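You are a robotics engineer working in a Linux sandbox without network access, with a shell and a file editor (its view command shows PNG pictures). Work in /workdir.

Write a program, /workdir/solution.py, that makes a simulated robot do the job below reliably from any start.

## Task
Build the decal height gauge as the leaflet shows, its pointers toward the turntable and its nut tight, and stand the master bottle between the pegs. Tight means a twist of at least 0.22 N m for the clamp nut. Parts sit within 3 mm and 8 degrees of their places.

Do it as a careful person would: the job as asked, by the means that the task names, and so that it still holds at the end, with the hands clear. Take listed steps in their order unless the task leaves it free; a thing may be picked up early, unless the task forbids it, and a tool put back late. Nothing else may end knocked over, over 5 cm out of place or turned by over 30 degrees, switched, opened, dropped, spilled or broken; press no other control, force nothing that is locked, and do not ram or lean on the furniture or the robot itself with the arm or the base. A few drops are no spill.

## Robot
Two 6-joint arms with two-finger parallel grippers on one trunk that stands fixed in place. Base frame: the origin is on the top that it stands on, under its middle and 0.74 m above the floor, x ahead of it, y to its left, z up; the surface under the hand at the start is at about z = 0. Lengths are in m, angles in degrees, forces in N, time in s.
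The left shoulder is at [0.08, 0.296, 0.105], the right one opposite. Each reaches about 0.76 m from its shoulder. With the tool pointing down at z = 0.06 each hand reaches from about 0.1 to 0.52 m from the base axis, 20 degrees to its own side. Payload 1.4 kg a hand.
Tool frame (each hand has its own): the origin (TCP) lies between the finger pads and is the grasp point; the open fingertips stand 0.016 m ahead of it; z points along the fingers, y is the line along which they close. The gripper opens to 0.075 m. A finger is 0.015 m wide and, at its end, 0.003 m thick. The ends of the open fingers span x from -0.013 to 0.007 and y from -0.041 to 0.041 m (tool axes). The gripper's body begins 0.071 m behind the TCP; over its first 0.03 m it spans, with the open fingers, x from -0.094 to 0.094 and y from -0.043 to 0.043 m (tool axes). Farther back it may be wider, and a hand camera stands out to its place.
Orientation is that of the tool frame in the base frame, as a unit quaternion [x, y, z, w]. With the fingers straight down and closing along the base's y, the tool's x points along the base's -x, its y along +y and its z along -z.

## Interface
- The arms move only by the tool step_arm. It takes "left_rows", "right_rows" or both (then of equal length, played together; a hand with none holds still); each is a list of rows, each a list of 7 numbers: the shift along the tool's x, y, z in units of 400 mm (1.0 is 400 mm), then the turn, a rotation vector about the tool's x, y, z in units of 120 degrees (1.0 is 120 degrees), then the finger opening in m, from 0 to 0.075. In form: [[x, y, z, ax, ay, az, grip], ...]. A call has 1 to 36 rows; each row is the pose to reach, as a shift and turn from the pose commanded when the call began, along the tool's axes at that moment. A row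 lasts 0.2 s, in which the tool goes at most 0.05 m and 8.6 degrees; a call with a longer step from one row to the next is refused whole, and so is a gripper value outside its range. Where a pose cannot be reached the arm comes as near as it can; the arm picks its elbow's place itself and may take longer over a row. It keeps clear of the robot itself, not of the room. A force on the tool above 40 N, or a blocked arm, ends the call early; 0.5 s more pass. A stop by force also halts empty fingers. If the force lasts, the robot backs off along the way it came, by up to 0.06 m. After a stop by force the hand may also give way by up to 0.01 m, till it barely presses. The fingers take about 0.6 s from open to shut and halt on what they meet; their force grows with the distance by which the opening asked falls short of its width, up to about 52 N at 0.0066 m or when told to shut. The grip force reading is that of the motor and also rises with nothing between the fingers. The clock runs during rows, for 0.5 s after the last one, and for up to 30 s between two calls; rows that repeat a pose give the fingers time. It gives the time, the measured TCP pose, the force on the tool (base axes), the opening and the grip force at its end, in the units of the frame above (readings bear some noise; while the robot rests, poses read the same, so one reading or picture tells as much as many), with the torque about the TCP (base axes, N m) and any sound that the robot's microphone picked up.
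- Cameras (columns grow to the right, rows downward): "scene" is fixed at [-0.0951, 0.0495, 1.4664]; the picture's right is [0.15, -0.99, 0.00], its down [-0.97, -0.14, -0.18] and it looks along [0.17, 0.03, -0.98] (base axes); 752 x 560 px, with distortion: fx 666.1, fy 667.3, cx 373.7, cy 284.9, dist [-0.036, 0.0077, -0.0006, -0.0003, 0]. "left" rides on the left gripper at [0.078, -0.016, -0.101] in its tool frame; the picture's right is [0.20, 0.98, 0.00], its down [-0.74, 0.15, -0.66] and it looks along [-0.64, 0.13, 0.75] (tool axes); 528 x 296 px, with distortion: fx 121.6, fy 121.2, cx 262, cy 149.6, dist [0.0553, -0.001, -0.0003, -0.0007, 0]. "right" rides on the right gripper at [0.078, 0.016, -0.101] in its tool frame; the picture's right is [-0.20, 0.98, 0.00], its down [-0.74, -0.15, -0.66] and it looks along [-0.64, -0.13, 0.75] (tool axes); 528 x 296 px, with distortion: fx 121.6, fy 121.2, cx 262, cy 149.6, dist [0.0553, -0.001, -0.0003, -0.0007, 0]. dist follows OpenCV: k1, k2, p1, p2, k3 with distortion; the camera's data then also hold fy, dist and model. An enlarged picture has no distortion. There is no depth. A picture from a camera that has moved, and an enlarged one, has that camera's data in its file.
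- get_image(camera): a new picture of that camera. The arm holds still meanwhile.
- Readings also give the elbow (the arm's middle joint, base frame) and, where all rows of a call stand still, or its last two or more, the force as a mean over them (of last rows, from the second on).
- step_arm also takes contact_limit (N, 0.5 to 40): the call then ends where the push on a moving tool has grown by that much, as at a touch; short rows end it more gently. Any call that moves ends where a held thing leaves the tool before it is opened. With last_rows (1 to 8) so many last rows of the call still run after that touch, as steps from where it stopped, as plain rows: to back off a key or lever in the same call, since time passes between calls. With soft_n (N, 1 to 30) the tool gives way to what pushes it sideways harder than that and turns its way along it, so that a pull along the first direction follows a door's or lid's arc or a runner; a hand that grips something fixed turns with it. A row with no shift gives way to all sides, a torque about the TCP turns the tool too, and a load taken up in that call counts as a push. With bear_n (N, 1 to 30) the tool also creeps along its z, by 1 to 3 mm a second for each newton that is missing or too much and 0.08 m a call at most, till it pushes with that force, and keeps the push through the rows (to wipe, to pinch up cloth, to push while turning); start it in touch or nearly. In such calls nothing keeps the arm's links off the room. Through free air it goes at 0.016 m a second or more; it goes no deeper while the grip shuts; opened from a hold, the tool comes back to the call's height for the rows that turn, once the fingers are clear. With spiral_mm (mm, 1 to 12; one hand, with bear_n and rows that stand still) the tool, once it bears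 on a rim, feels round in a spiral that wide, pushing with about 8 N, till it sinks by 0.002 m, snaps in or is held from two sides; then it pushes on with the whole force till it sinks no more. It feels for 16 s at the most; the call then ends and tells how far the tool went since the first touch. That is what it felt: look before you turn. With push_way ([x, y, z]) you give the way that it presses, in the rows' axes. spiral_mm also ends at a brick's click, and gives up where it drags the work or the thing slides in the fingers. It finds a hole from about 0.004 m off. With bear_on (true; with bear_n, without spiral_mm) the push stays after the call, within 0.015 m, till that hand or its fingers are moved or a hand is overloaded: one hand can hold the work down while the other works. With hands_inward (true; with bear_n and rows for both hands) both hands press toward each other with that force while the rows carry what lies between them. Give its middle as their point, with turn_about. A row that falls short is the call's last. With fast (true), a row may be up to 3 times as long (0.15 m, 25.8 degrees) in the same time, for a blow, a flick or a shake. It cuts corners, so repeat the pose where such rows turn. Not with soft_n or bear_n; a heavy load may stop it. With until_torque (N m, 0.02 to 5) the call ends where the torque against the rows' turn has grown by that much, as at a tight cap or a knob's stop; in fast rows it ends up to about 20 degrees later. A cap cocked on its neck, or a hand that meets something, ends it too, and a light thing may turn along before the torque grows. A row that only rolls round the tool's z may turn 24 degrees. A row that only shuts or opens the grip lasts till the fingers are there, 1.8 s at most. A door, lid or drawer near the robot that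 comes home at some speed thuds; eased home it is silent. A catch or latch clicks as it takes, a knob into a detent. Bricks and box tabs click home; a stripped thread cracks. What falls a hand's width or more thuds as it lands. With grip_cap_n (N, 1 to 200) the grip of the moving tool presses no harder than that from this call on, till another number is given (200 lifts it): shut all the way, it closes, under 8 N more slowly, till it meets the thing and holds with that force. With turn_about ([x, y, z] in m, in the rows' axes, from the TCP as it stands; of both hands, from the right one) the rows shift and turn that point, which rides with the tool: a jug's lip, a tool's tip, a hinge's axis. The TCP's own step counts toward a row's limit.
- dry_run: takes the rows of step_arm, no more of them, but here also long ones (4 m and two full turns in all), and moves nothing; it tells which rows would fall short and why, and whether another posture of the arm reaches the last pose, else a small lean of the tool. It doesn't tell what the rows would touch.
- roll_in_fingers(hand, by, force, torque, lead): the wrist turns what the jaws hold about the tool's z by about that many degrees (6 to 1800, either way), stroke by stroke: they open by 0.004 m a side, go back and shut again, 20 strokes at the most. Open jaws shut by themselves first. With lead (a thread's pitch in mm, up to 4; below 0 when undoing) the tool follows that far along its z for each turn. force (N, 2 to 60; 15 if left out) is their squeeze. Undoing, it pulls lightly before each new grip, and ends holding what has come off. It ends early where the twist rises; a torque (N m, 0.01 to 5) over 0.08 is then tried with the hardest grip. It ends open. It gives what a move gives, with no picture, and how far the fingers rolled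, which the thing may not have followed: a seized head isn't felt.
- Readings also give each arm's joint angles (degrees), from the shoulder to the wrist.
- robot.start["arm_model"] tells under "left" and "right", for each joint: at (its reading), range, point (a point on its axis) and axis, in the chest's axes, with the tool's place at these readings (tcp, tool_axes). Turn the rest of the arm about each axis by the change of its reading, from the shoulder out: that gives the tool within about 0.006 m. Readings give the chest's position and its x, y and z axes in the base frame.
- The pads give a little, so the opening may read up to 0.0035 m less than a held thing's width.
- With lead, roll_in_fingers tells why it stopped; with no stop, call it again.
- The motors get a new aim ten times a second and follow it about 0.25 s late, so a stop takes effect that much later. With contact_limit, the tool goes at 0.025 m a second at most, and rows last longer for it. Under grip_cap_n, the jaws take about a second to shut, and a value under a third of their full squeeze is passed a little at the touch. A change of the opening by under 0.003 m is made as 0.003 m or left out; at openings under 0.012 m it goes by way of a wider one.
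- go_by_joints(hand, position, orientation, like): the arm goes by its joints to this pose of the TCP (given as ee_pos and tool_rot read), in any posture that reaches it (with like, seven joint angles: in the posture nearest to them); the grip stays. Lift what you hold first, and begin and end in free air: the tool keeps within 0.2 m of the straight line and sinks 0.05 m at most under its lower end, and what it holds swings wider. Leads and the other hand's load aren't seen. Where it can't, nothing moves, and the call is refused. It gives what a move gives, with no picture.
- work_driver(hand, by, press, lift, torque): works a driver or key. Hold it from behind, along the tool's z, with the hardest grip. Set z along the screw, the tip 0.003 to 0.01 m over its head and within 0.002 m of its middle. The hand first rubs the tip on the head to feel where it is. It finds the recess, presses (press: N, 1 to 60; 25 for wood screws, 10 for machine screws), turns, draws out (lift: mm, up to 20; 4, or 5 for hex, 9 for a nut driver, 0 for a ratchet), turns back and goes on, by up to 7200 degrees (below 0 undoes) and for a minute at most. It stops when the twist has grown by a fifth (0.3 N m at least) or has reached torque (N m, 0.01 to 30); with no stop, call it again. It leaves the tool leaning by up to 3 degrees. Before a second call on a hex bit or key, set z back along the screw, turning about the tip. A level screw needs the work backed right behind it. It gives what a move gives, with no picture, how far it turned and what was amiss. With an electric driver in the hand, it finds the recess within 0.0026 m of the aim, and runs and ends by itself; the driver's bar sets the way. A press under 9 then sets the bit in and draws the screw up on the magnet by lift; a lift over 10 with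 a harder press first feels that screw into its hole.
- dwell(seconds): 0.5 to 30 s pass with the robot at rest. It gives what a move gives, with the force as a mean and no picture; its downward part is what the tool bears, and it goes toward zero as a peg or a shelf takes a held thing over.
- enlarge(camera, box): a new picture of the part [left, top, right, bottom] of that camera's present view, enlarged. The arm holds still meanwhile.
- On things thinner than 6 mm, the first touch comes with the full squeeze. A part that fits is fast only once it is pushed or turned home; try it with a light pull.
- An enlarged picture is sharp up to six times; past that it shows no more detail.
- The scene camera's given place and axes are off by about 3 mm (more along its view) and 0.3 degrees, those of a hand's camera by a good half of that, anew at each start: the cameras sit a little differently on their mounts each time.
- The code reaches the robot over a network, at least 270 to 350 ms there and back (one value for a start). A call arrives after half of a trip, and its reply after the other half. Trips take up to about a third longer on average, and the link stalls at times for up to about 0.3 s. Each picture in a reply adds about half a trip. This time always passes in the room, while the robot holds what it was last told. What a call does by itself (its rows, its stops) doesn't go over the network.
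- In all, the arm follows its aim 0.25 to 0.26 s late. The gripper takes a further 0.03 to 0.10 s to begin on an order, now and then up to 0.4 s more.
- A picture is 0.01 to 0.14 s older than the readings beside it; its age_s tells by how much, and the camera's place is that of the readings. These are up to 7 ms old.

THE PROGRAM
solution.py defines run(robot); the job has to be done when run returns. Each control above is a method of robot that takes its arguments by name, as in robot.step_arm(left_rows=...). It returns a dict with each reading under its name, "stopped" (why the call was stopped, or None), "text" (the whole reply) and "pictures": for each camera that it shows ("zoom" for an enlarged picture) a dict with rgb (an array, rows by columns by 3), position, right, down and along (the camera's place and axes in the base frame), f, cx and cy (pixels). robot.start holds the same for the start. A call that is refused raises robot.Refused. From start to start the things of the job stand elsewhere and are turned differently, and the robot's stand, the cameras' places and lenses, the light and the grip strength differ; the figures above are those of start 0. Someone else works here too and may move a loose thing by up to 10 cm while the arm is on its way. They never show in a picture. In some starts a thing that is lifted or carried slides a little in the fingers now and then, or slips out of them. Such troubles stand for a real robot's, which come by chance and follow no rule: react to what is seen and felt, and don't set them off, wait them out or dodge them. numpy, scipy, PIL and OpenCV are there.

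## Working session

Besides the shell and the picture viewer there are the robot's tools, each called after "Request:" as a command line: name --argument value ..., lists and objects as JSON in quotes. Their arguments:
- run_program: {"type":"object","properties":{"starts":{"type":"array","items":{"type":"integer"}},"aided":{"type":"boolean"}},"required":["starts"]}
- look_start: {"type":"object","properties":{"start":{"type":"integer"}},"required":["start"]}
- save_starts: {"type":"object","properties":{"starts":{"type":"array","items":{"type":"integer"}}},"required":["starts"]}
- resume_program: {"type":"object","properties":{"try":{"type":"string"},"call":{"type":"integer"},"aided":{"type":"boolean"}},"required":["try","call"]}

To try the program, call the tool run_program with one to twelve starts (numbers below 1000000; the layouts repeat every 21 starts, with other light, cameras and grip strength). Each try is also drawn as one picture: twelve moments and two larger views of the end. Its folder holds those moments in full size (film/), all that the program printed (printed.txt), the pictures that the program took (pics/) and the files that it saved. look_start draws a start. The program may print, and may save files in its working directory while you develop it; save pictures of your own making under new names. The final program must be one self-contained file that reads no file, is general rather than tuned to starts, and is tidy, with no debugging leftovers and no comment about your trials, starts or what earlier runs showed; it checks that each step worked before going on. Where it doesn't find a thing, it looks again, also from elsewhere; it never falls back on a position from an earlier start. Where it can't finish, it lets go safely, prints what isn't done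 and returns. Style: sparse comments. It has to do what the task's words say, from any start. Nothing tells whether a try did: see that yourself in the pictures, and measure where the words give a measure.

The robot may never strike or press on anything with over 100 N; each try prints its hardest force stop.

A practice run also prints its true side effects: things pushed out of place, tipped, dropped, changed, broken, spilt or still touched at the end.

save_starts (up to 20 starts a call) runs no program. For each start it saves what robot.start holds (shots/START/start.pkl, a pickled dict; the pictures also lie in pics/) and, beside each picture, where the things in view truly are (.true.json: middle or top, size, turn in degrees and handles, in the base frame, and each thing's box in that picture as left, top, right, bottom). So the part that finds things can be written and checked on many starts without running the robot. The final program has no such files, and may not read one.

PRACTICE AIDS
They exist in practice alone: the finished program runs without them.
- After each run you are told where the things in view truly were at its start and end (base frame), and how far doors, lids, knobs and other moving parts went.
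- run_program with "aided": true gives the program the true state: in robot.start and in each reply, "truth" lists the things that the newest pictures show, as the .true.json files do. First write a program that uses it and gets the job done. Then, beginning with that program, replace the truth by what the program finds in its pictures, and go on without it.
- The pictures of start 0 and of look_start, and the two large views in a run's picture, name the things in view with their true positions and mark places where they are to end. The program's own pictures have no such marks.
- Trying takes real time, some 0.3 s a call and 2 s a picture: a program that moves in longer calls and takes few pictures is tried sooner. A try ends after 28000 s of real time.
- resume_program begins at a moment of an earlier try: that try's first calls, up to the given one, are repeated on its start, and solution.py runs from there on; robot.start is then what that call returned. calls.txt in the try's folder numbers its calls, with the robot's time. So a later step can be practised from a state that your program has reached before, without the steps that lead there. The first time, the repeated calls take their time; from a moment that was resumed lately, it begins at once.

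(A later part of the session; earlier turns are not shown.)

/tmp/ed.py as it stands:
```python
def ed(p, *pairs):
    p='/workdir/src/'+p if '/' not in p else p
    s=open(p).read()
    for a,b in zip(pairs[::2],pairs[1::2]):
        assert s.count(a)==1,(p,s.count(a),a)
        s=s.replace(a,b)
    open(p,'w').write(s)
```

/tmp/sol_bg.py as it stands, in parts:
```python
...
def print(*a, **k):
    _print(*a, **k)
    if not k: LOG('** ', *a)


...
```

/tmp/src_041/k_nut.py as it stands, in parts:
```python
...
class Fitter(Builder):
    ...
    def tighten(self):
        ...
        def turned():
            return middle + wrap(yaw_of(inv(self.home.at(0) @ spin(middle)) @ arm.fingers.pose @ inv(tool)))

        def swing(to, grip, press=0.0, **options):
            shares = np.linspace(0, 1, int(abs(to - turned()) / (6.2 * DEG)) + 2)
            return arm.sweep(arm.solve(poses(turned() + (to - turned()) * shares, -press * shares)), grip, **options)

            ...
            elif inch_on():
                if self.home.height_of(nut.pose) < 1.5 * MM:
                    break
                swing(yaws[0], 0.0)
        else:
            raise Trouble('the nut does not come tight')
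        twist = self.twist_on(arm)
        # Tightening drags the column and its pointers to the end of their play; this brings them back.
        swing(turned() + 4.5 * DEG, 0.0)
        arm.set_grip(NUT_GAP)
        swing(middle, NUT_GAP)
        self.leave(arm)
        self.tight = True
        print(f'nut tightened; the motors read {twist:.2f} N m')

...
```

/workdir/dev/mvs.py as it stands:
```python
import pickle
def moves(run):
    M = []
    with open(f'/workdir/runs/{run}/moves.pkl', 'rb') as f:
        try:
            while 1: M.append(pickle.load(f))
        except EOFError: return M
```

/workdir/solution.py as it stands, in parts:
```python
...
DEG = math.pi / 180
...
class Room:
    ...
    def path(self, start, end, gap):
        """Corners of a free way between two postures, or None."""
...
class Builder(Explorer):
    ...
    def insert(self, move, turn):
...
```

```bash
cd /workdir; cat src/b_shapes.py src/d_model.py
```

```text
from a_kin import *
# ---
# Shapes, in mm. A part's origin is on its axis, at its foot.

def lathe(profile, n=32):
    """Faces swept by a (radius, height) outline that runs outward, upward, then inward; n = 4 gives a square."""
    angles = (np.arange(n + 1) + 0.5) * 2 * math.pi / n
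    ring = np.stack([np.cos(angles), np.sin(angles)], 1) * (math.sqrt(2) if n == 4 else 1)
    faces = []
    for (r0, z0), (r1, z1) in zip(profile, profile[1:]):
        for u, v in zip(ring, ring[1:]):
            quad = [(*(v * r0), z0), (*(v * r1), z1), (*(u * r1), z1), (*(u * r0), z0)]
            faces.append(np.array(quad[:3] if r0 == 0 else quad[:2] + quad[3:] if r1 == 0 else quad))
    return faces


def tube(outer, inner, z0, z1, cut_out, cut_in, n=32):
    profile = [(inner + cut_in, z0), (outer - cut_out, z0), (outer, z0 + cut_out), (outer, z1 - cut_out),
               (outer - cut_out, z1), (inner + cut_in, z1), (inner, z1 - cut_in), (inner, z0 + cut_in),
               (inner + cut_in, z0)]
    return lathe([p for p, q in zip(profile, [None] + profile) if p != q], n)


def loft(rings):
    rings = [np.array(ring, float) for ring in rings]
    walls = [np.array([a[i - 1], a[i], b[i], b[i - 1]]) for a, b in zip(rings, rings[1:]) for i in range(len(a))]
    return walls + [rings[-1], rings[0][::-1]]


def prism(outline, z0, z1):
    return loft([[(x, y, z) for x, y in outline] for z in (z0, z1)])


def block(x0, x1, y0, y1, z0, z1):
    return prism([(x0, y0), (x1, y0), (x1, y1), (x0, y1)], z0, z1)


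def moved(faces, T):
    return [apply(T, f) for f in faces]


class Shape:
    """Faces that hide what lies behind them, edges that may show in a picture, and points spread over the skin."""

    def __init__(self, *bodies, marks=()):
        triangles, edges = [], []
        for k, faces in enumerate(bodies + tuple(marks)):
            shared = {}
            for f in faces:
                normal = np.cross(f, np.roll(f, -1, 0)).sum(0)
                if k < len(bodies):
                    triangles += [f[[0, i, i + 1]] for i in range(1, len(f) - 1)]
                corners = [tuple(p) for p in np.round(f, 3) + 0.0]
                for a, b in zip(corners, corners[1:] + corners[:1]):
                    shared.setdefault((min(a, b), max(a, b)), []).append(normal / norm(normal))
            edges += [[a, b, *n] for (a, b), n in shared.items() if len(n) == 2 and n[0] @ n[1] < 0.9999]
        edges = np.array(edges)
        self.triangles = V = np.array(triangles) * MM
        self.a, self.b, self.n0, self.n1 = edges[:, 0] * MM, edges[:, 1] * MM, edges[:, 2], edges[:, 3]
        self.bend = np.arccos(np.clip((self.n0 * self.n1).sum(1), -1, 1))
        self.low, self.high = V.min((0, 1)), V.max((0, 1))
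        self.middle = (self.low + self.high) / 2
        self.radius = norm(V - self.middle).max()
        area = np.cross(V[:, 1] - V[:, 0], V[:, 2] - V[:, 0])
        dice = np.random.default_rng(0)
        k = np.searchsorted(np.cumsum(norm(area)), (np.arange(240) + 0.5) / 240 * norm(area).sum())
        self.skin = (V[k] * dice.dirichlet([2, 2, 2], len(k))[..., None]).sum(1)
        self.skin_normals = area[k] / norm(area[k])[:, None]


def box(x0, x1, y0, y1, z0, z1):
    return (x0 + x1) / 2, (y0 + y1) / 2, (z0 + z1) / 2, (x1 - x0) / 2, (y1 - y0) / 2, (z1 - z0) / 2, 0


def drum(r, z0, z1, x=0):
    return x, 0, (z0 + z1) / 2, r, r, (z1 - z0) / 2, 1


Grip = namedtuple('Grip', 'ahead z heading width awkward')


def grip(width, z, heading=0, ahead=0, awkward=False):
    return Grip(ahead * MM, z * MM, heading * DEG, width * MM, awkward)


class Kind:
    """A sort of thing: its look, a spot that shows well, rough solids, symmetry (0 folds: round), rests and grips."""

    def __init__(self, shape, colour, spot, solids, folds=0, two_sided=False, rests=(), grips=(), floor=0, weight=0.2):
        self.shape, self.colour, self.folds, self.two_sided = shape, colour, folds, two_sided
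        self.spot, self.spot_size = np.array(spot[:3]) * MM, spot[3] * MM
        self.solids = np.array(solids, float) * ([MM] * 6 + [1])
        self.height = shape.high[2]
        self.rests = [np.eye(4)] + [shift(z=z * MM) @ spin(tip * DEG, axis) @ shift(z=-at * MM)
                                    for axis, tip, at, z in rests]
        self.grips, self.floor, self.weight = grips, floor * MM, weight


def ring(colour, outer, inner, height, cut_out=0.5, cut_in=1.0, marks=()):
    return Kind(Shape(tube(outer, inner, 0, height, cut_out, cut_in), marks=marks), colour, (0, 0, 0.6 * height, 1.2 * outer),
                [drum(outer, 0, height)], 0, True, [(1, 90, height / 2, outer)],
                [grip(2 * outer, min(height - 6, 0.65 * height))])


SPINDLE, SOCKET, PEG_CIRCLE = 40, -68, 43
SPACERS = {'yellow': 16, 'green': 28, 'orange': 46, 'purple': 20}
QUARTERS = spin(np.arange(4) * math.pi / 2)


def make_kinds():
    slab = loft([[(x * (110 - cut), y * (70 - cut), z) for x, y in ((-1, -1), (1, -1), (1, 1), (-1, 1))]
                 for cut, z in ((0, 0.6), (0, 11.2), (0.8, 12))])
    screw_head = lathe([(0, 0), (4.6, 0), (4.6, 0.3), (0, 0.31)], 16)
    plate = Shape(slab, moved(lathe([(0, 0), (6, 0), (6, 32.4), (4.4, 34), (0, 34)], 24), shift(SPINDLE)),
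                  moved(tube(18, 8.3, -2, 32, 0, 1.2, 4), shift(SOCKET)),
                  marks=[moved(screw_head, shift(x, y, 12.6)) for x in (-98, 98) for y in (-58, 58)])
    hole = moved(lathe([(5.8, 14), (4.9, 14.01), (4.3, 13.4), (4.3, 12)], 16), shift(PEG_CIRCLE))
    spoke = [(20.2, -11, 0), (55, -11, 0), (55, 0, 0), (55, 11, 0), (20.2, 11, 0), (18.6, 13.5, 0), (16.3, 16.3, 0), (13.5, 18.6, 0)]
    star = apply(QUARTERS, spoke).reshape(-1, 3)
    bore = star / norm(star)[:, None]
    rings = (11.4 * bore, star, star + 14 * EZ, 11.4 * bore + 14 * EZ, 10.4 * bore + 13 * EZ, 10.4 * bore + EZ, 11.4 * bore)
    cross = Shape(loft(rings)[:-2], marks=[moved(hole, T) for T in QUARTERS])
    peg = Shape(lathe([(0, 0), (3, 0), (4, 1), (4, 11), (7, 11), (7, 22.6), (4.5, 27), (0, 27)], 24))
    column = Shape(lathe([(0, 0), (6.8, 0), (8, 1.2), (8, 20)], 4), lathe([(0, 19), (15, 19), (15, 24), (0, 24)]),
                   lathe([(6, 23), (6, 177), (4, 181), (0, 181)], 4),
                   lathe([(4, 180), (4, 204.8), (2.8, 206), (0, 206)], 24))
    pointer = Shape(tube(15, 6.35, 0, 12, 0, 1.5, 4), prism([(14, -8.2), (54, -3), (64, 0), (54, 3), (14, 8.2)], 3, 9))
    nut = Shape(lathe([(4.9, 0), (9.3, 0), (9.3, 6.2), (17.7, 6.2), (17.7, 20), (4.9, 20), (4.9, 0)]))
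    bottle = Shape(lathe([(0, 0), (31.5, 0), (33.3, 3), (35.6, 40), (39.7, 120), (40.6, 148), (39.3, 160), (35.3, 168),
                          (31, 171.7), (26, 174.3), (16.6, 178.3), (16.6, 207.5), (0, 207.5)], 40))
    lean = spin(-60.7 * DEG, 0)
    leaflet = Shape(moved(block(-210, 210, -308, 0, -2, 0), lean), marks=[moved(block(-191, -83, -85, -13, 0, 0.1), lean)])
    leaflet.skin = apply(lean, [(x, y, 0) for x in (-186, -175, -165, -92) for y in range(-78, -15, 6)]) * MM
    leaflet.skin_normals = np.tile(lean[:3, 2], (len(leaflet.skin), 1))
    kinds = {
        'plate': Kind(plate, 'blue', (0, 0, 12, 80), [box(-110, 110, -70, 70, 0, 12), drum(6, 0, 34, SPINDLE),
                                      box(SOCKET - 18, SOCKET + 18, -18, 18, 0, 32)], 1),
        'leaflet': Kind(leaflet, 'blue', (-137, -24, 43, 55), [box(-210, 210, -200, -z * 151 / 269, z, z + 15) for z in range(0, 270, 15)], 1),
        'rack': Kind(Shape(block(-95, 95, -20, 20, 0, 14)), 'wood', (0, 0, 14, 50), [box(-95, 95, -20, 20, 0, 14)], 2),
        'holder': Kind(Shape(block(-40, 40, -25, 25, 0, 5), tube(20, 8.4, -2, 26, 0, 1.5, 4)), 'wood',
                       (0, 0, 12, 32), [box(-40, 40, -25, 25, 0, 6), box(-20, 20, -20, 20, 0, 26)], 2),
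        'bottle': Kind(bottle, 'red', (0, 0, 130, 55), [drum(36, 0, 45), drum(40.6, 45, 168), drum(33, 168, 176), drum(16.6, 176, 208)],
                       rests=[(1, 87.1, 100, 38.6)], grips=[grip(33, 190)], floor=179, weight=3.9),
        'bush': ring('bronze', 10, 6.4, 22, 0.8, 0.8),
        'bearing': ring('steel', 22, 10.4, 11, marks=[lathe([(21, 3.85), (22, 3.85), (22, 7.15), (21, 7.15)])]),
        'cross': Kind(cross, 'black', (0, 0, 12, 40), [drum(23, 0, 14), box(-55, 55, -11, 11, 0, 14), box(-11, 11, -55, 55, 0, 14)], 4,
                      grips=[grip(52, 7, 45), grip(22, 7, 0, -42, True)]),
        'peg': Kind(peg, 'white', (0, 0, 20, 9), [drum(4, 0, 11), drum(7, 11, 27)], rests=[(1, 90, 13.5, 7), (1, 180, 0, 27)],
                    grips=[grip(14, 18)], floor=11),
        'column': Kind(column, 'mirror', (0, 0, 24, 16), [box(-8, 8, -8, 8, 0, 19), drum(15, 19, 24), box(-6, 6, -6, 6, 24, 181),
                                         drum(4, 181, 206)], 4, rests=[(1, 93.3, 103, 10.3)], weight=1.1,
                       grips=[grip(12, z) for z in (163, 140, 110)] + [grip(8, 197, a, 0, True) for a in (0, 30, 60)]),
        'washer': ring('steel', 15, 4.6, 9),
        'nut': Kind(nut, 'black', (0, 0, 16, 20), [drum(10, 0, 6), drum(18, 6, 20)], rests=[(1, 90, 13, 17.6), (1, 180, 0, 20)],
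                    grips=[grip(36, 14)], floor=2)}
    for colour, height in SPACERS.items():
        kinds[colour + ' spacer'] = ring(colour, 13, 9.05, height)
        kinds[colour + ' pointer'] = Kind(pointer, colour, (10, 0, 9, 22), [box(-15, 15, -15, 15, 0, 12), box(15, 40, -8, 8, 3, 9),
                                                            box(40, 64, -5, 5, 3, 9)], 1, True, [(0, 90, 6, 15)],
                                          [grip(30, 6, a) for a in (0, 180)] + [grip(30, 6, a, -16, True) for a in (90, -90)])
    return kinds


KINDS = make_kinds()

# Cuts through a finger, in the tool's frame: z, from x, to x, inner y, outer y.
FINGER = np.array([(-61, -76, 5.9, 4.5, 25), (-42.6, -58, 5.9, 3.3, 20.3), (-12.5, -30, 5.9, 1.2, 7.55),
                   (0.4, -17.4, 5.9, 0.15, 5.3), (14.8, -4.8, 5.9, 0.25, 2.75)])
FINGER_RINGS = np.array([[(x0, y0, z), (x1, y0, z), (x1, y1, z), (x0, y1, z)] for z, x0, x1, y0, y1 in FINGER])
FINGERS = {side: Shape(loft(FINGER_RINGS[:, ::side] * [1, side, 1])) for side in (1, -1)}
PALM = Shape(block(-95, 8, -43, 43, -85, -59))


def clearance(points, T, solids):
    """How far each point lies from the nearest of the solids that stand at T; below zero within them."""
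    d = np.abs(apply(inv(T), points)[..., None, :] - solids[:, :3])
    d[..., :2] = np.where(solids[:, 6:] > 0, norm(d[..., :2])[..., None] * [1, 0], d[..., :2])
    d -= solids[:, 3:6]
    return (norm(np.maximum(d, 0)) + np.minimum(d.max(-1), 0)).min(-1)
from c_vision import *
# ---
# What is believed about the robot and the things. One Kalman filter holds small corrections to all of it.
# Each locate() gives a pose in the base frame and the matrix that turns the corrections into its motion.

class Belief:
    SIZE = 260

    def __init__(self):
        self.x, self.P, self.used = np.zeros(self.SIZE), np.zeros((self.SIZE, self.SIZE)), 0

    def add(self, sigma):
        part = slice(self.used, self.used + len(sigma))
        self.used = part.stop
        self.fade(part, sigma, 0)
        return part

    def fade(self, part, sigma, keep):
        self.x[part] *= keep
        self.P[part] *= keep
        self.P[:, part] *= keep
        self.P[part, part] += (1 - keep ** 2) * np.diag(np.square(sigma))

    def loosen(self, part, sigma):
        self.P[part, part] += np.diag(np.square(sigma))

    def update(self, A, C, found):
        """Takes in a fit of the motion A x, whose covariance before it, with noise, was C."""
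        PA = self.P @ A.T
        gain = PA @ np.linalg.inv(np.eye(6) + found.information @ C)
        self.x += gain @ found.pull
        self.P -= gain @ found.information @ PA.T
        self.P = (self.P + self.P.T) / 2


class Frame:
    """A pose within a parent frame, with a correction about a pivot along the parent's axes."""

    def __init__(self, belief, parent, T, sigma):
        self.belief, self.part = belief, belief.add(sigma)
        self.attach(parent, T, sigma)

    def attach(self, parent, T, sigma, pivot=None):
        self.parent, self.pivot = parent, pose(p=T[:3, 3] if pivot is None else pivot)
        self.rest = inv(self.pivot) @ T
        self.belief.fade(self.part, sigma, 0)

    @property
    def local(self):
        return self.pivot @ twist(self.belief.x[self.part]) @ self.rest

    @property
    def pose(self):
        return self.parent.pose @ self.local if self.parent else self.local

    def locate(self):
        T, S = self.parent.locate() if self.parent else (np.eye(4), np.zeros((6, Belief.SIZE)))
        S[:, self.part] = screw(T @ self.pivot @ pose(p=self.belief.x[self.part][:3]))
        return T @ self.local, S


class Thing(Frame):
    def __init__(self, belief, name, kind):
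        super().__init__(belief, None, np.eye(4), np.zeros(6))
        self.name, self.kind = name, KINDS[kind]
        self.known = self.placed = False
        self.misses, self.play, self.vague = 0, np.zeros(6), 4 * MM * (name == 'leaflet')
        self.refuted, self.witness = [], None  # Where it proved an illusion; the one place from which it was dimly seen.
        self.trace = None  # Where it was lost.

    def loosen(self, sigma):
        self.belief.loosen(self.part, sigma)

    @property
    def middle(self):
        return apply(self.pose, self.kind.shape.middle)


class Camera(Frame):
    def __init__(self, belief, name, parent, picture, tool, sigma):
        U, _, V = np.linalg.svd(np.array([picture['right'], picture['down'], picture['along']], float).T)
        super().__init__(belief, parent, inv(tool) @ pose(U @ V, picture['position']), sigma)
        self.name, self.size = name, np.array(picture['rgb'].shape[1::-1])
        self.focal = np.array([picture['f'], picture.get('fy', picture['f'])])
        self.centre, self.lens = np.array([picture['cx'], picture['cy']]), picture.get('dist', (0, 0))
        self.bench = None

    def box(self, point, zoom):
        """The part of the picture, enlarged by zoom, that has the point as near its middle as may be."""
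        X = apply(inv(self.pose), point)
        x = X[:2] / max(X[2], 0.3 * norm(X))
        uv = x * (1 + self.lens[0] * (x @ x) + self.lens[1] * (x @ x) ** 2) * self.focal + self.centre
        half = self.size / zoom / 2
        uv = np.clip(uv, half, self.size - half)
        return [*(uv - half), *(uv + half)]


def row_of_balls(link, a, b, radius, count):
    return [(link, *p, radius) for p in np.linspace(a, b, count)]


def arm_balls(side):
    """Balls that fill the arm, but for its fingers: link, centre and radius."""
    lens = (87, -19 * side, -112)
    balls = [(0, 0, 0, -75, 46), (0, 20, 0, -12, 56)] + row_of_balls(1, (0, 0, 45), (0, 0, 225), 44, 6)
    balls += [(2, 0, 0, 0, 58), (2, 25, 0, 55, 56)] + row_of_balls(2, (70, 0, 60), (210, 0, 60), 42, 5)
    balls += [(3, 0, 0, 0, 46), (3, 38, 0, 40, 40), (3, 74, 0, 62, 45), (5, -85, 0, -95, 22), (5, *lens, 16.5)]
    balls += row_of_balls(4, (-12, 0, 0), (66, 0, 0), 33, 4) + row_of_balls(5, (-8, 0, -123), lens, 8, 9)[:-1]
    for y in (-34, -17, 0, 17, 34):
        balls += row_of_balls(5, (-86, y, -71), (-1, y, -71), 14, 6)
    return np.array(balls)


def finger_points():
    corners = FINGER_RINGS[:, [0, 1, 2, 3, 0]]
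    points = []
    for z in (14.8, 11, 7, 2, -4, -11, -19, -28, -38, -49, -60):
        ring_ = np.array([[np.interp(z, FINGER[:, 0], corners[:, i, k]) for k in range(3)] for i in range(5)])
        for a, b in zip(ring_, ring_[1:]):
            points += list(np.linspace(a, b, int(norm(b - a) / (6 + (16 - z) / 5)) + 1, endpoint=False))
    return (np.array(points) + [0.6, 0, 1]) * MM


FINGER_POINTS = finger_points()
POST = np.array(row_of_balls(0, (0, 0, 110), (-157, 0, 547), 27, 16) + [(0, -150, 0, 610, 45), (0, -120, 0, 680, 85),
                                                                        (0, 0, 0, 70, 50), (0, 0, 0, 20, 58)])[:, 1:] * MM


class ArmModel:
    """An arm as it truly stands: its readings, corrected for its mounting, joint offsets, play and sag."""
    ZEROS = np.array([0.6, 1.1, 1.1, 2.3, 1.7, 2.5]) * DEG
    DRIFT = np.array([0.1, 0.1, 0.12, 0.15, 0.15, 0.2]) * DEG

    def __init__(self, belief, hand, start):
        self.belief, self.hand, self.side = belief, hand, SIDE[hand]
        self.low = np.array([-159 - 12.5 * self.side, -86, -86, -86, -80, -116]) * DEG
        self.high = np.array([159 - 12.5 * self.side, 116, 83, 86.3, 80, 116]) * DEG
        self.origin = shift(0.06, 0.3 * self.side, 0.105)
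        self.root = Frame(belief, None, self.origin, spread((8, 6, 4), (0.6, 1.0, 0.6)))
        self.zeros = belief.add(self.ZEROS)
        self.backlash = belief.add(np.array([0.15, 0.1, 0.1, 0.15, 0.2, 0.3]) * DEG)
        self.sag = belief.add(np.array([0, 0.1, 0.15, 0.4, 0.5, 0]) * DEG)
        self.drift = belief.add(self.DRIFT)
        self.q, self.lean, self.payload, self.cached = self.joints_of(start), np.zeros(6), 0.0, None
        self.gap = start[hand + '_finger_gap']
        self.camera = Camera(belief, hand, self, start['pictures'][hand], self.read_pose(start),
                             spread((1.7, 1.7, 3), 0.17))
        self.fingers = Frame(belief, self, np.eye(4), spread((0.4, 0.15, 0.4), 0.2))
        balls = arm_balls(self.side)
        self.ball_links, self.ball_places, self.radii = balls[:, 0].astype(int), balls[:, 1:4] * MM, balls[:, 4] * MM

    def read_pose(self, reply):
        return pose(from_quaternion(reply[self.hand + '_tool_rot']), reply[self.hand + '_ee_pos'])

    def joints_of(self, reply):
        """The joint angles that best agree with all that a reply tells of the arm."""
        r, s = reply[self.hand + '_joint angles'], self.side
        q = np.array([-s * r[0], r[1], r[3] - 90, r[4], s * (r[5] - 90), -s * r[6]]) * DEG
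        frames, T = self.origin @ links(q), self.read_pose(reply)
        J, elbow = jacobian(frames, frames[5, :3, 3]), jacobian(frames, frames[2, :3, 3])[:3] * [1, 1, 0, 0, 0, 0]
        miss = np.concatenate([T[:3, 3] - frames[5, :3, 3], rotvec(T[:3, :3] @ frames[5, :3, :3].T),
                               reply[self.hand + '_elbow'] - frames[2, :3, 3], np.zeros(6)])
        weight = 1 / np.repeat([1e-4, 1e-3, 1.5e-4, 8e-4], [3, 3, 3, 6])
        return q + np.linalg.lstsq(np.vstack([J, elbow, np.eye(6)]) * weight[:, None], miss * weight, rcond=None)[0]

    def kept(self, q):
        return 0.97 * math.exp(-norm(q - self.q) / (25 * DEG))

    def take_reading(self, reply):
        q = self.joints_of(reply)
        if norm(q - self.q) > 0.1 * DEG:
            self.belief.fade(self.drift, self.DRIFT, self.kept(q))
        self.q, self.gap = q, reply[self.hand + '_finger_gap']

    def loads(self, q):
        """The moments of the arm's weight about its joints."""
        frames = links(q)
        centres = frames[2, :3, 3], frames[3, :3, 3], apply(frames[5], (-0.04, 0, -0.11)), frames[5, :3, 3]
        return sum(-weight * jacobian(frames, centre)[2] * (np.arange(6) <= last) for centre, weight, last
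                   in zip(centres, (10, 7, 10, self.payload), (1, 2, 5, 5)))

    def offsets(self, q, lean, kept=1.0):
        x = self.belief.x
        return x[self.zeros] + x[self.backlash] * lean + x[self.sag] * self.loads(q) + x[self.drift] * kept

    @property
    def frames(self):
        key = self.q.tobytes(), self.lean.tobytes(), self.belief.x.tobytes()
        if self.cached is None or self.cached[0] != key:
            self.cached = key, self.root.pose @ links(self.q + self.offsets(self.q, self.lean)), self.loads(self.q)
        return self.cached[1]

    @property
    def pose(self):
        return self.frames[5]

    def locate(self):
        S, J = self.root.locate()[1], jacobian(self.frames, np.zeros(3))
        S[:, self.zeros] = S[:, self.drift] = J
        S[:, self.backlash], S[:, self.sag] = J * self.lean, J * self.cached[2]
        return self.pose, S

    def balls(self, frames):
        T = frames[..., self.ball_links, :3, :]
        return (T[..., :3] @ self.ball_places[..., None])[..., 0] + T[..., 3]

    def finger_poses(self):
        return [(FINGERS[side], self.fingers.pose @ shift(y=side * self.gap / 2)) for side in (1, -1)]
```

```bash
cd /workdir; cat src/e_sight.py
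```

```text
from d_model import *
# ---
STACK = [f'{colour} {part}' for colour in SPACERS for part in ('spacer', 'pointer')]
PEGS = [f'peg {k + 1}' for k in range(4)]
ORDER = ['bush', 'bearing', 'cross', *PEGS, 'column', *STACK, 'washer', 'nut', 'bottle']
FIXTURES = ['plate', 'leaflet', 'rack', 'holder']
STORES = {'rack': KINDS['peg'], 'holder': KINDS['column']}
SEEN = 0.42
BENCH = np.array([(-0.6, -0.44), (0.61, 0.37)])  # Its top, seen from the plate that is screwed to it.


Sighting = namedtuple('Sighting', 'score pose fit')


class Sight:
    """Finds things in pictures and keeps track of them."""

    def __init__(self, robot, make_arm):
        self.robot, self.belief, self.dice = robot, Belief(), np.random.default_rng(0)
        self.arms = [make_arm(self.belief, hand, robot) for hand in SIDE]
        self.scene = Camera(self.belief, 'scene', None, robot.start['pictures']['scene'], np.eye(4),
                            spread((3, 3, 6), 0.3))
        self.things = {name: Thing(self.belief, name, name.rstrip(' 1234')) for name in FIXTURES + ORDER}
        self.plate = self.things['plate']

    def known(self):
        return [thing for thing in self.things.values() if thing.known]

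    def screens(self, view, but=None, posed=None):
        shapes = [(thing.kind.shape, thing.pose) for thing in self.known() if thing is not but and not thing.misses]
        balls = [POST]
        for arm in self.arms:
            own = arm.camera is view.camera
            shapes += [pair for pair in arm.finger_poses() if pair[0] is not but or not own] + [(PALM, arm.pose)] * own
            balls.append(np.c_[arm.balls(arm.frames), arm.radii - 0.017 * own][(arm.ball_links < 5) | (not own)])
        balls, eye = np.concatenate(balls), inv(view.camera.pose)
        return Screens([(shape, eye @ T) for shape, T in shapes], apply(eye, balls[:, :3]), balls[:, 3])

    def photo(self, camera, box):
        picture = self.robot.enlarge(camera=camera.name, box=[float(edge) for edge in box])['pictures']['zoom']
        return View(camera, picture['rgb'], picture['f'], (picture['cx'], picture['cy']))

    def panorama(self, camera):
        tile = camera.size / 2.6
        corners = [(camera.size - tile) * [i, j] / 2 for j in range(3) for i in range(3)]
        return stitch([self.photo(camera, [*corner, *corner + tile]) for corner in corners])

    def expect(self, view, shape, T, S):
        """How the corrections move a shape in the view, and the covariance of what a fit of it will find."""
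        eye, S_eye = view.camera.locate()
        A, T = screw(inv(T)) @ (S - S_eye), inv(eye) @ T
        ray = apply(T, shape.middle)
        pixel = norm(ray) / view.f
        flaw = (0.25 * pixel + 0.18 * MM) / shape.radius
        noise = np.diag(np.square(spread(0.08 + 0.15 * pixel / MM, 0.05 + 1.3 * flaw / DEG)))
        noise[:3, :3] += np.outer(*[ray @ T[:3, :3] * (flaw + 0.0005)] * 2)
        about = screw(pose(p=shape.middle))
        return A, A @ self.belief.P @ A.T + about @ noise @ about.T

    @staticmethod
    def measure(view, shape, T, C, screens):
        T = inv(view.camera.pose) @ T
        sway = 3 * math.sqrt(np.trace(C[:3, :3])) + 3 * shape.radius * math.sqrt(np.trace(C[3:, 3:]))
        return fit(view.part(apply(T, shape.middle), 1.3 * shape.radius + sway), shape, T, C, screens)

    def track(self, view, thing, nudged=False):
        """Corrects the belief by what the view shows of a thing. True if seen, False if it should be and is not."""
        shape, (T, S) = thing.kind.shape, thing.locate()
        X = apply(inv(view.camera.pose) @ T, shape.skin)
        if not view.shows(X).any() or shape.radius * view.f / norm(X.mean(0)) < 9:
            return None
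        screens, (A, C) = self.screens(view, thing), self.expect(view, shape, T, S)
        found = self.measure(view, shape, T, C, screens)
        if nudged and found:
            wide = C + (A[:, thing.part] * np.square(thing.play)) @ A[:, thing.part].T
            other = self.measure(view, shape, T, wide, screens)
            if other and other.score > max(found.score - 0.01, SEEN) and evidence(other, wide) > evidence(other, C) + 2:
                thing.loosen(thing.play)
                found, C = other, wide
        view.cache[thing.name] = found
        if found is None or (found.share < 0.25 and found.count < 50):
            return None
        if found.score < SEEN:
            return False if found.share > 0.7 and found.score < 0.3 else None
        if thing.name == 'leaflet':
            C = C + np.diag(np.square(spread(3, 1)))
        self.belief.update(A, C, found)
        thing.misses = 0
        return True

    def track_fingers(self, view, arm):
        for shape, T in arm.finger_poses():
            A, C = self.expect(view, shape, T, arm.fingers.locate()[1])
            C += np.diag(np.square(spread((0.3, 0.5, 0.3), 0.4)))
            found = self.measure(view, shape, T, C, self.screens(view, shape))
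            view.cache[shape] = found
            if found and found.score > 0.3:
                self.belief.update(A, C, found)

    def register(self, view, arm):
        """Corrects an arm whose camera is degrees off, too far for single things to be tracked."""
        view, (eye, S) = view.shrunk(view.f / 240), view.camera.locate()
        things = [thing for thing in self.known() if not thing.misses and thing is not arm.load]
        poses = inv(eye) @ np.array([thing.pose for thing in things])
        patches = Patches(view, [(Outline(view, thing.kind.shape, T, self.screens(view, thing)), T)
                                 for thing, T in zip(things, poses)])
        if len(patches.X) < 3:
            return
        A = screw(inv(eye)) @ (self.plate.locate()[1] - S)
        C = A @ self.belief.P @ A.T
        wide = C + (A[:, arm.zeros] * np.square(arm.ZEROS)) @ A[:, arm.zeros].T
        (motion, score), (other, wide_score) = patches.best(C, self.dice), patches.best(wide, self.dice)
        gains = np.bincount(patches.owners, patches.scores(other) - patches.scores(motion), len(things))
        gains = np.minimum(gains, [99 if thing.name in ('plate', 'rack', 'holder') else 2.5 for thing in things])
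        if min(wide_score - score, gains.sum()) > 6:
            self.belief.loosen(arm.zeros, arm.ZEROS)
            motion, C = other, wide
        if np.trace(C[3:, 3:]) > DEG ** 2:
            self.belief.update(A, C, Fit(motion, patches.information, patches.information @ motion, 1, 1, 1))

    def track_all(self, view, focus=()):
        """Tracks all that the view shows; tells for each thing in focus whether it was seen."""
        if view.camera.parent and view.f < 2.9 * view.camera.focal[0] and self.plate.known:
            self.register(view, view.camera.parent)
        for thing in sorted(self.known(), key=lambda thing: (thing is not self.plate, -thing.kind.shape.radius)):
            seen = None if thing in focus or thing.misses else self.track(view, thing)
            ray = thing.middle - view.camera.pose[:3, 3]
            if seen is False and thing.witness is not None:
                thing.refuted.append(thing.middle)
                thing.known = False
            elif seen is False and thing.name in ORDER and thing.parent is None:
                thing.misses = int(view.camera is self.scene or norm(ray) < 0.2)
            elif seen and thing.witness is not None and norm(np.cross(thing.middle - thing.witness, ray)) > 0.1 * norm(ray):
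                thing.witness = None
        return [self.track(view, thing, True) for thing in focus]

    def on_bench(self, points, border=0.0):
        if not self.plate.known:
            return np.ones(points.shape[:-1], bool)
        xy = apply(inv(self.plate.pose), points)[..., :2]
        return ((xy > BENCH[0] + border) & (xy < BENCH[1] - border)).all(-1)

    def learn_bench(self, view):
        """Takes the commonest colour of the top ahead of the robot as the camera's colour of the bench."""
        points = ground((0.28, 0), (0.26, 0.5), 0.015, 0).reshape(-1, 3)
        X = apply(inv(view.camera.pose), points[self.on_bench(points, 0.03)])
        X = X[view.shows(X)]
        X = X[~self.screens(view).hide(X)] if len(X) else X
        if len(X) > 150:
            logs = view.logs_at(X[None])[0]
            tints = logs[:, ::2] - logs[:, 1:2]
            alike = norm(tints[::8, None] - tints) < 0.03
            greenish = (tints[::8] < 0.02).all(1) & (logs[::8, 1] > np.percentile(logs[:, 1], 90) - 0.7)
            view.camera.bench = np.median(logs[alike[(alike.sum(1) * greenish).argmax()]], 0)

    def floor_under(self, thing, rest, point):
        """The height at which a thing rests that stands or lies there; the rack has holes for the pegs."""
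        for name, height in (('rack', 3 * MM if thing.name in PEGS and rest[2, 2] > 0.9 else 14 * MM), ('plate', 12 * MM)):
            under = self.things[name]
            if under.known and clearance(point * [1, 1, 0] + [0, 0, MM], under.pose, under.kind.solids) < 0:
                return height
        return 0.0

    def crowded(self, thing, T):
        """Whether the thing would stand within another one."""
        shape = thing.kind.shape
        points = apply(T, shape.middle + 0.8 * (shape.skin - shape.middle))
        return any((clearance(points, other.pose, other.kind.solids) < -MM).mean() > 0.12 for other in self.known()
                   if other is not thing and not other.misses and STORES.get(other.name) is not thing.kind)

    def seeds(self, view, thing, height, screens, near, reach):
        """Places at that height where a patch of the thing's colour shows."""
        size = thing.kind.spot_size
        points = ground(near, (reach + size,) * 2, size / 5, height)
        X = apply(inv(view.camera.pose), points)
        image = likeness(view.logs_at(X) - view.camera.bench, thing.kind.colour) * view.shows(X)
        image = cv2.GaussianBlur(image, (0, 0), 2.8)
        beside = [cv2.warpAffine(image, np.c_[np.eye(2), 11 * turns(2, k * math.pi / 4)[:2, 0]], image.shape[::-1],
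                                 borderMode=cv2.BORDER_REPLICATE) for k in range(8)]
        patches = image - np.sort(beside, 0)[-3]
        peaks = (patches > 0.1) & (patches >= cv2.dilate(patches, np.ones((9, 9))))
        points, X, patches = points[peaks], X[peaks], patches[peaks]
        free = self.on_bench(points, -0.01 - 0.2 * height) & (size * view.f > 7 * norm(X))
        free[free] = ~screens.hide(X[free])
        for other in self.known():
            if other is not thing and other.name in ORDER and not other.misses:
                free &= clearance(points, other.pose, other.kind.solids) > 0
        return points[free][np.argsort(-patches[free])]

    def guesses(self, view, thing, rest, screens, near, reach):
        kind, eye = thing.kind, view.camera.pose
        middle = apply(rest, kind.spot if rest[2, 2] > 0.9 else kind.shape.middle)
        folds = kind.folds if abs(rest[2, 2]) > 0.9 else 1
        corners = apply(rest, kind.shape.a) - middle
        span = norm(corners[:, :2]).max()
        for point in self.seeds(view, thing, middle[2], screens, near, reach)[:12 if folds == 1 else 32]:
            X, slack = apply(inv(eye), point), max(0.6 * kind.spot_size, min(0.6 * span, 0.05))
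            part = view.part(X, 1.1 * norm(corners).max() + slack, 400)
            scale = part.f / norm(X)
            count = math.ceil(min(span * scale * 1.2, 90) / folds) if folds else 1
            tries = []
            for yaw in np.arange(count) / count * 2 * math.pi / max(folds, 1):
                stand = spin(yaw) @ shift(*-middle) @ rest
                score, moved_by = slide_fit(part, kind, inv(eye) @ shift(*point) @ stand, int(slack * scale + 4))
                tries.append((score, yaw, tuple(moved_by), stand))
            for score, yaw, moved_by, stand in sorted(tries, reverse=True)[:3]:
                ray = eye[:3, :3] @ part.rays(part.pixels(X) + moved_by)
                height = middle[2] + self.floor_under(thing, rest, point)
                yield score, shift(*eye[:3, 3] + ray * (height - eye[2, 3]) / ray[2]) @ stand

    def judge(self, view, thing, T, screens, stuck=False):
        """How well a thing at about that pose explains the view, that pose, and its fit."""
        shape, (eye, S) = thing.kind.shape, view.camera.locate()
        middle, skew = apply(T, shape.middle), math.sqrt(np.trace(S[3:] @ self.belief.P @ S[3:].T) / 3)
        C = np.diag(np.square(spread((1, 1, 2), 5) if stuck else spread((3, 3, 0.1), (skew / DEG, skew / DEG, 5))))
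        C[:3, :3] += np.outer(*[skew * (middle - eye[:3, 3])] * 2)
        about = screw(inv(T) @ shift(*middle))
        part = view.part(apply(inv(eye), middle), 1.3 * shape.radius + 0.012, 500)
        found = fit(part, shape, inv(eye) @ T, about @ C @ about.T, screens)
        if found is None or found.share < 0.4 or sum(norm(middle - place) < 0.015 for place in thing.refuted) > 1:
            return Sighting(0.0, T, found)
        fitted = T @ twist(found.motion)
        skin = facing(shape, inv(eye) @ fitted)
        skin = skin[view.shows(skin) & ~screens.hide(skin)]
        if len(skin) < 8 or (self.crowded(thing, fitted) and not stuck) or not self.on_bench(middle, -0.01):
            return Sighting(0.0, T, found)
        colour = likeness(view.logs_at(skin[None]) - view.camera.bench, thing.kind.colour).mean()
        return Sighting(found.score * min(1.0, 0.4 + colour) * min(1.0, 0.45 + 0.65 * found.share) * (colour > 0.25), T, found)

    def search(self, view, thing, rests, near=(0.2, 0), reach=0.85):
        screens = self.screens(view, thing)
        guesses = [guess for rest in rests for guess in self.guesses(view, thing, rest, screens, near, reach)]
        judged = [self.judge(view, thing, T, screens) for score, T in sorted(guesses, key=lambda pair: -pair[0])[:12]]
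        return max(judged, key=lambda sighting: sighting.score, default=Sighting(0.0, None, None))

    def settle(self, thing, T, mm):
        """Takes a thing as resting loose at that pose, to within so many millimetres."""
        tilt = 0.15 if abs(T[2, 2]) > 0.99 else 1.0
        yaw = mm / 2 if thing.kind.folds or abs(T[2, 2]) < 0.9 else 0
        thing.attach(None, T, spread((mm, mm, 0.3 + tilt / 2), (tilt, tilt, yaw)), apply(T, thing.kind.shape.middle))
        thing.known, thing.placed, thing.misses, thing.witness = True, False, 0, None
        thing.play = spread((4, 4, 1), (0, 0, 6 * bool(yaw)))

    def find(self, view, thing, lying, near=(0.2, 0), reach=0.85):
        """Searches a view for a thing and takes it in; tells how clearly it shows."""
        best = self.search(view, thing, thing.kind.rests[:1], near, reach)
        if lying and best.score < 0.6 and thing.kind.rests[1:]:
            other = self.search(view, thing, thing.kind.rests[1:], near, reach)
            best = other if other.score > max(best.score + 0.08, lying) else best
        if thing is self.plate and best.score:
            other = self.judge(view, thing, best.pose @ spin(math.pi), self.screens(view, thing))
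            worse, best = sorted([best, other], key=lambda sighting: sighting.score)
            if best.score < worse.score + 0.06:
                return 0.0
        if best.score < 0.48:
            return 0.0
        self.settle(thing, best.pose, 30)
        self.belief.update(*self.expect(view, thing.kind.shape, *thing.locate()), best.fit)
        for other in self.known() if thing.name in FIXTURES else ():
            if other.name in ORDER and other.parent is None and clearance(other.middle, thing.pose, thing.kind.solids) < 0.01:
                other.known = False
        return best.score


def ground(near, reach, cell, height):
    return np.stack(np.meshgrid(*[c + np.arange(-r, r, cell) for c, r in zip(near, reach)], [height]), -1)[:, :, 0]
```

```bash
cd /workdir; grep -l Refused runs/*/log.txt | head; python - <<'E'
import sys; sys.path.insert(0,'/tmp')
from ed import ed
ed('k_nut.py','swing(turned() + 4.5 * DEG, 0.0)','swing(turned() + 3.5 * DEG, 0.0)')
E
python build.py dev/w.py; grep -n "3.5 \* DEG" solution.py; grep -B8 -A14 "did not come up" runs/041_start2008/log.txt | cut -c1-200; grep -B12 -A8 "met something" runs/041_start2011/log.txt | cut -c1-200
```

```text
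2351:        swing(turned() + 3.5 * DEG, 0.0)
 468 1060.0     see left z4.7 washer 0.48/1.0 fing [0.92, 0.96] 0.1s
 469 1066.2    glide err [-0.4  0.  -0.3] 0.2 pay 0.0 droop [-0.1  0.1  0.3 -0.1 -0.  -0.1] F [0.4, -0.3, -0.4]
 470 1066.2     see left z5.9 washer 0.81/1.0 fing [0.87, 0.92] 0.1s
 471 1070.4    glide err [-0.1  0.9 -1.1] 0.4 pay 0.0 droop [-0.1  0.1  0.3 -0.1 -0.  -0.1] F [-0.6, -0.7, 0.0]
 472 1074.5    glide err [ 0.9  0.1 -0.3] 0.2 pay 0.0 droop [-0.1  0.1  0.2 -0.1 -0.1 -0.1] F [0.3, -0.2, -1.1]
 473 1075.9   held gap 28.6 off [ 0.4 -0.  -0.5] [0.  0.1 0. ]
 474 1078.5   !! step_arm stopped in row 8 (left hand): the held thing left the tool; the commanded pose is now the measured one []
 474 1078.5    glide err [ 0.3 -0.6 -0.4] 0.4 pay 0.2 droop [-0.1  0.1  0.2 -0.1 -0.1 -0.1] F [0.2, -0.6, 0.6]
 474 1078.5 **  the washer did not come up
 477 1081.7     see scene z3.4 plate 0.80/0.3  0.1s
 478 1081.7     see left z1.3 plate 0.92/0.2  0.6s
 478 1081.7     found washer [414.4 178.6   0. ] up 1.0 score 0.48
 479 1081.7     see scene z2.5 plate 0.78/0.4  0.1s
 480 1081.7     see scene z2.3 plate 0.89/0.3  0.1s
 480 1081.7   planned in 0.9s
 480 1081.7  pick washer left grip 0 tilt 28 slant 0 cost 1.0 short 0 
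 483 1097.3   travel left [-23.   13.5  18.7  38.7  18.9 -54. ] 0.2s
 484 1097.3     see left z1.7 plate 0.77/0.1; washer 0.62/1.0 fing [0.83, 0.78] 0.5s
 485 1097.3     see left z4.7 washer 0.77/1.0 fing [0.9, 0.89] 0.1s
 486 1103.6    glide err [-0.   0.4  0.7] 0.1 pay 0.0 droop [-0.   0.1  0.3 -0.1 -0.1 -0. ] F [-2.0, 0.6, -1.4]
 487 1103.6     see left z5.9 washer 0.86/1.0 fing [0.83, 0.87] 0.1s
 488 1107.8    glide err [-0.2  0.8 -1. ] 0.3 pay 0.0 droop [-0.   0.1  0.3 -0.1 -0.1 -0. ] F [-0.2, 0.5, -0.3]
 489 1109.3   held gap 28.9 off [-0.2  0.  -0.9] [ 0.  -0.2 -0. ]
 402  897.4   planned in 0.4s
 402  897.4  pick orange spacer right grip 0 tilt 28 slant 0 cost 3.7 short 18 
 403  903.0   travel right [ 81.5 -48.4  54.2  58.4 -16.3  35.4] 0.0s
 404  903.0     see right z1.8 plate 0.83/0.5; orange spacer 0.83/1.0 e=[-4.6 -0.3  0.3]t0 fing [0.84, 0.81] 0.4s
 405  903.0     see right z3.9 plate 0.77/0.3; orange spacer 0.80/1.0 e=[-4.6 -0.3  0.4]t0 fing [0.92, 0.78] 0.0s
 406  908.7    glide err [ 0.5 -0.7  0.2] 0.2 pay 0.0 droop [-0.  -0.   0.2  0.   0.  -0. ] F [-0.6, 0.0, 0.5]
 407  913.9    glide err [-2.   5.1  1.7] 1.8 pay 0.0 droop [-0.  -0.   0.2  0.   0.  -0. ] F [-1.1, 0.9, -0.3]
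 408  913.9     see right z4.4 plate 0.77/0.3; orange spacer 0.79/1.0 e=[-4.6 -0.3  0.4]t0 fing [0.92, 0.75] 0.1s
 409  918.1    glide err [-1.4  3.7  0.3] 1.6 pay 0.0 droop [-0.  -0.   0.2  0.   0.  -0. ] F [-0.7, -0.2, -1.3]
 410  922.2    glide err [-1.7  3.8  0.4] 1.4 pay 0.0 droop [-0.  -0.   0.2  0.   0.  -0. ] F [0.9, -0.2, -0.1]
 411  929.4    glide err [-0.7  4.3  1.4] 1.8 pay 0.0 droop [-0.  -0.   0.2  0.   0.  -0. ] F [-1.0, 1.3, 0.2]
 412  936.7    glide err [-1.5  4.2  0.8] 1.5 pay 0.0 droop [-0.  -0.   0.2  0.   0.  -0. ] F [-0.2, 0.0, -1.7]
 412  936.7 **  the hand met something beside the orange spacer
 414  939.0     see scene z2.8 plate 0.68/0.6  0.1s
 415  939.0     see scene z2.7 plate 0.89/0.4  0.1s
 415  939.0   planned in 0.4s
 417  951.9   travel right [-69.8  11.   -2.   68.3  -0.4   1.9] 0.2s
 417  951.9  pick orange spacer left grip 0 tilt 57 slant 0 cost 4.0 short 0 
 418  957.2   travel left [-71.4  17.3  20.1   6.  -40.1  30. ] 0.0s
 419  957.2     see left z1.6 plate 0.68/0.3; orange spacer 0.71/1.0 e=[-3.6 -1.3  0.4]t0 fing [0.84, 0.79] 0.3s
 420  957.2     see left z3.3 orange spacer 0.78/1.0 e=[-4.3 -0.2  0.6]t0 fing [0.87, 0.9] 0.0s
```

```bash
cd /workdir/dev; cat > t1.py <<'E'
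from mvs import moves
import numpy as np
np.set_printoptions(precision=2,suppress=True,linewidth=200)
for m in moves('041_start2011'):
    if 403<=m['n']<=414: print(m['n'],np.degrees(m['aims'][-1]),np.degrees(m['q']-m['aims'][-1]),m['F'],m['M'])
E
python t1.py; ls ../runs/041_start2011/ov | sed -n '/040/p'
```

```text
403 [ 81.54 -48.23  54.27  57.63 -16.28  35.38] [-0.02 -0.17 -0.03  0.76  0.01  0.02] [-0.7, 0.9, 0.9] [-0.04, 0.0, 0.0]
406 [ 81.23 -48.09  54.16  57.61 -16.34  35.14] [-0.04 -0.17  0.2   0.14 -0.09 -0.01] [-0.6, 0.0, 0.5] [0.0, -0.02, -0.02]
407 [ 81.34 -48.81  62.28  50.24 -16.31  35.23] [ 0.55 -0.14  0.05 -0.74  0.3   1.45] [-1.1, 0.9, -0.3] [0.01, -0.02, -0.19]
409 [ 81.46 -48.72  63.21  49.26 -16.29  35.47] [-0.06 -0.08  0.28 -0.76  0.45  1.02] [-0.7, -0.2, -1.3] [0.03, -0.14, -0.14]
410 [ 81.47 -48.73  63.21  49.26 -16.28  35.46] [ 0.18  0.11  0.17 -0.7   0.38  1.12] [0.9, -0.2, -0.1] [0.07, -0.08, -0.15]
411 [ 81.48 -48.73  63.21  49.26 -16.28  35.46] [-0.12 -0.3   0.17 -0.75  0.29  1.04] [-1.0, 1.3, 0.2] [-0.1, -0.04, -0.2]
412 [ 81.48 -48.74  63.21  49.27 -16.27  35.45] [ 0.22 -0.07  0.2  -0.8   0.35  1.01] [-0.2, 0.0, -1.7] [0.09, -0.14, -0.16]
413 [ 81.36 -47.99  54.17  57.51 -16.21  35.33] [-0.06 -0.28  0.31 -0.19  0.33  0.29] [-0.4, -0.5, -1.8] [0.01, -0.01, -0.04]
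0400.jpg
0401.jpg
0402.jpg
0404.jpg
0405.jpg
0408.jpg
```

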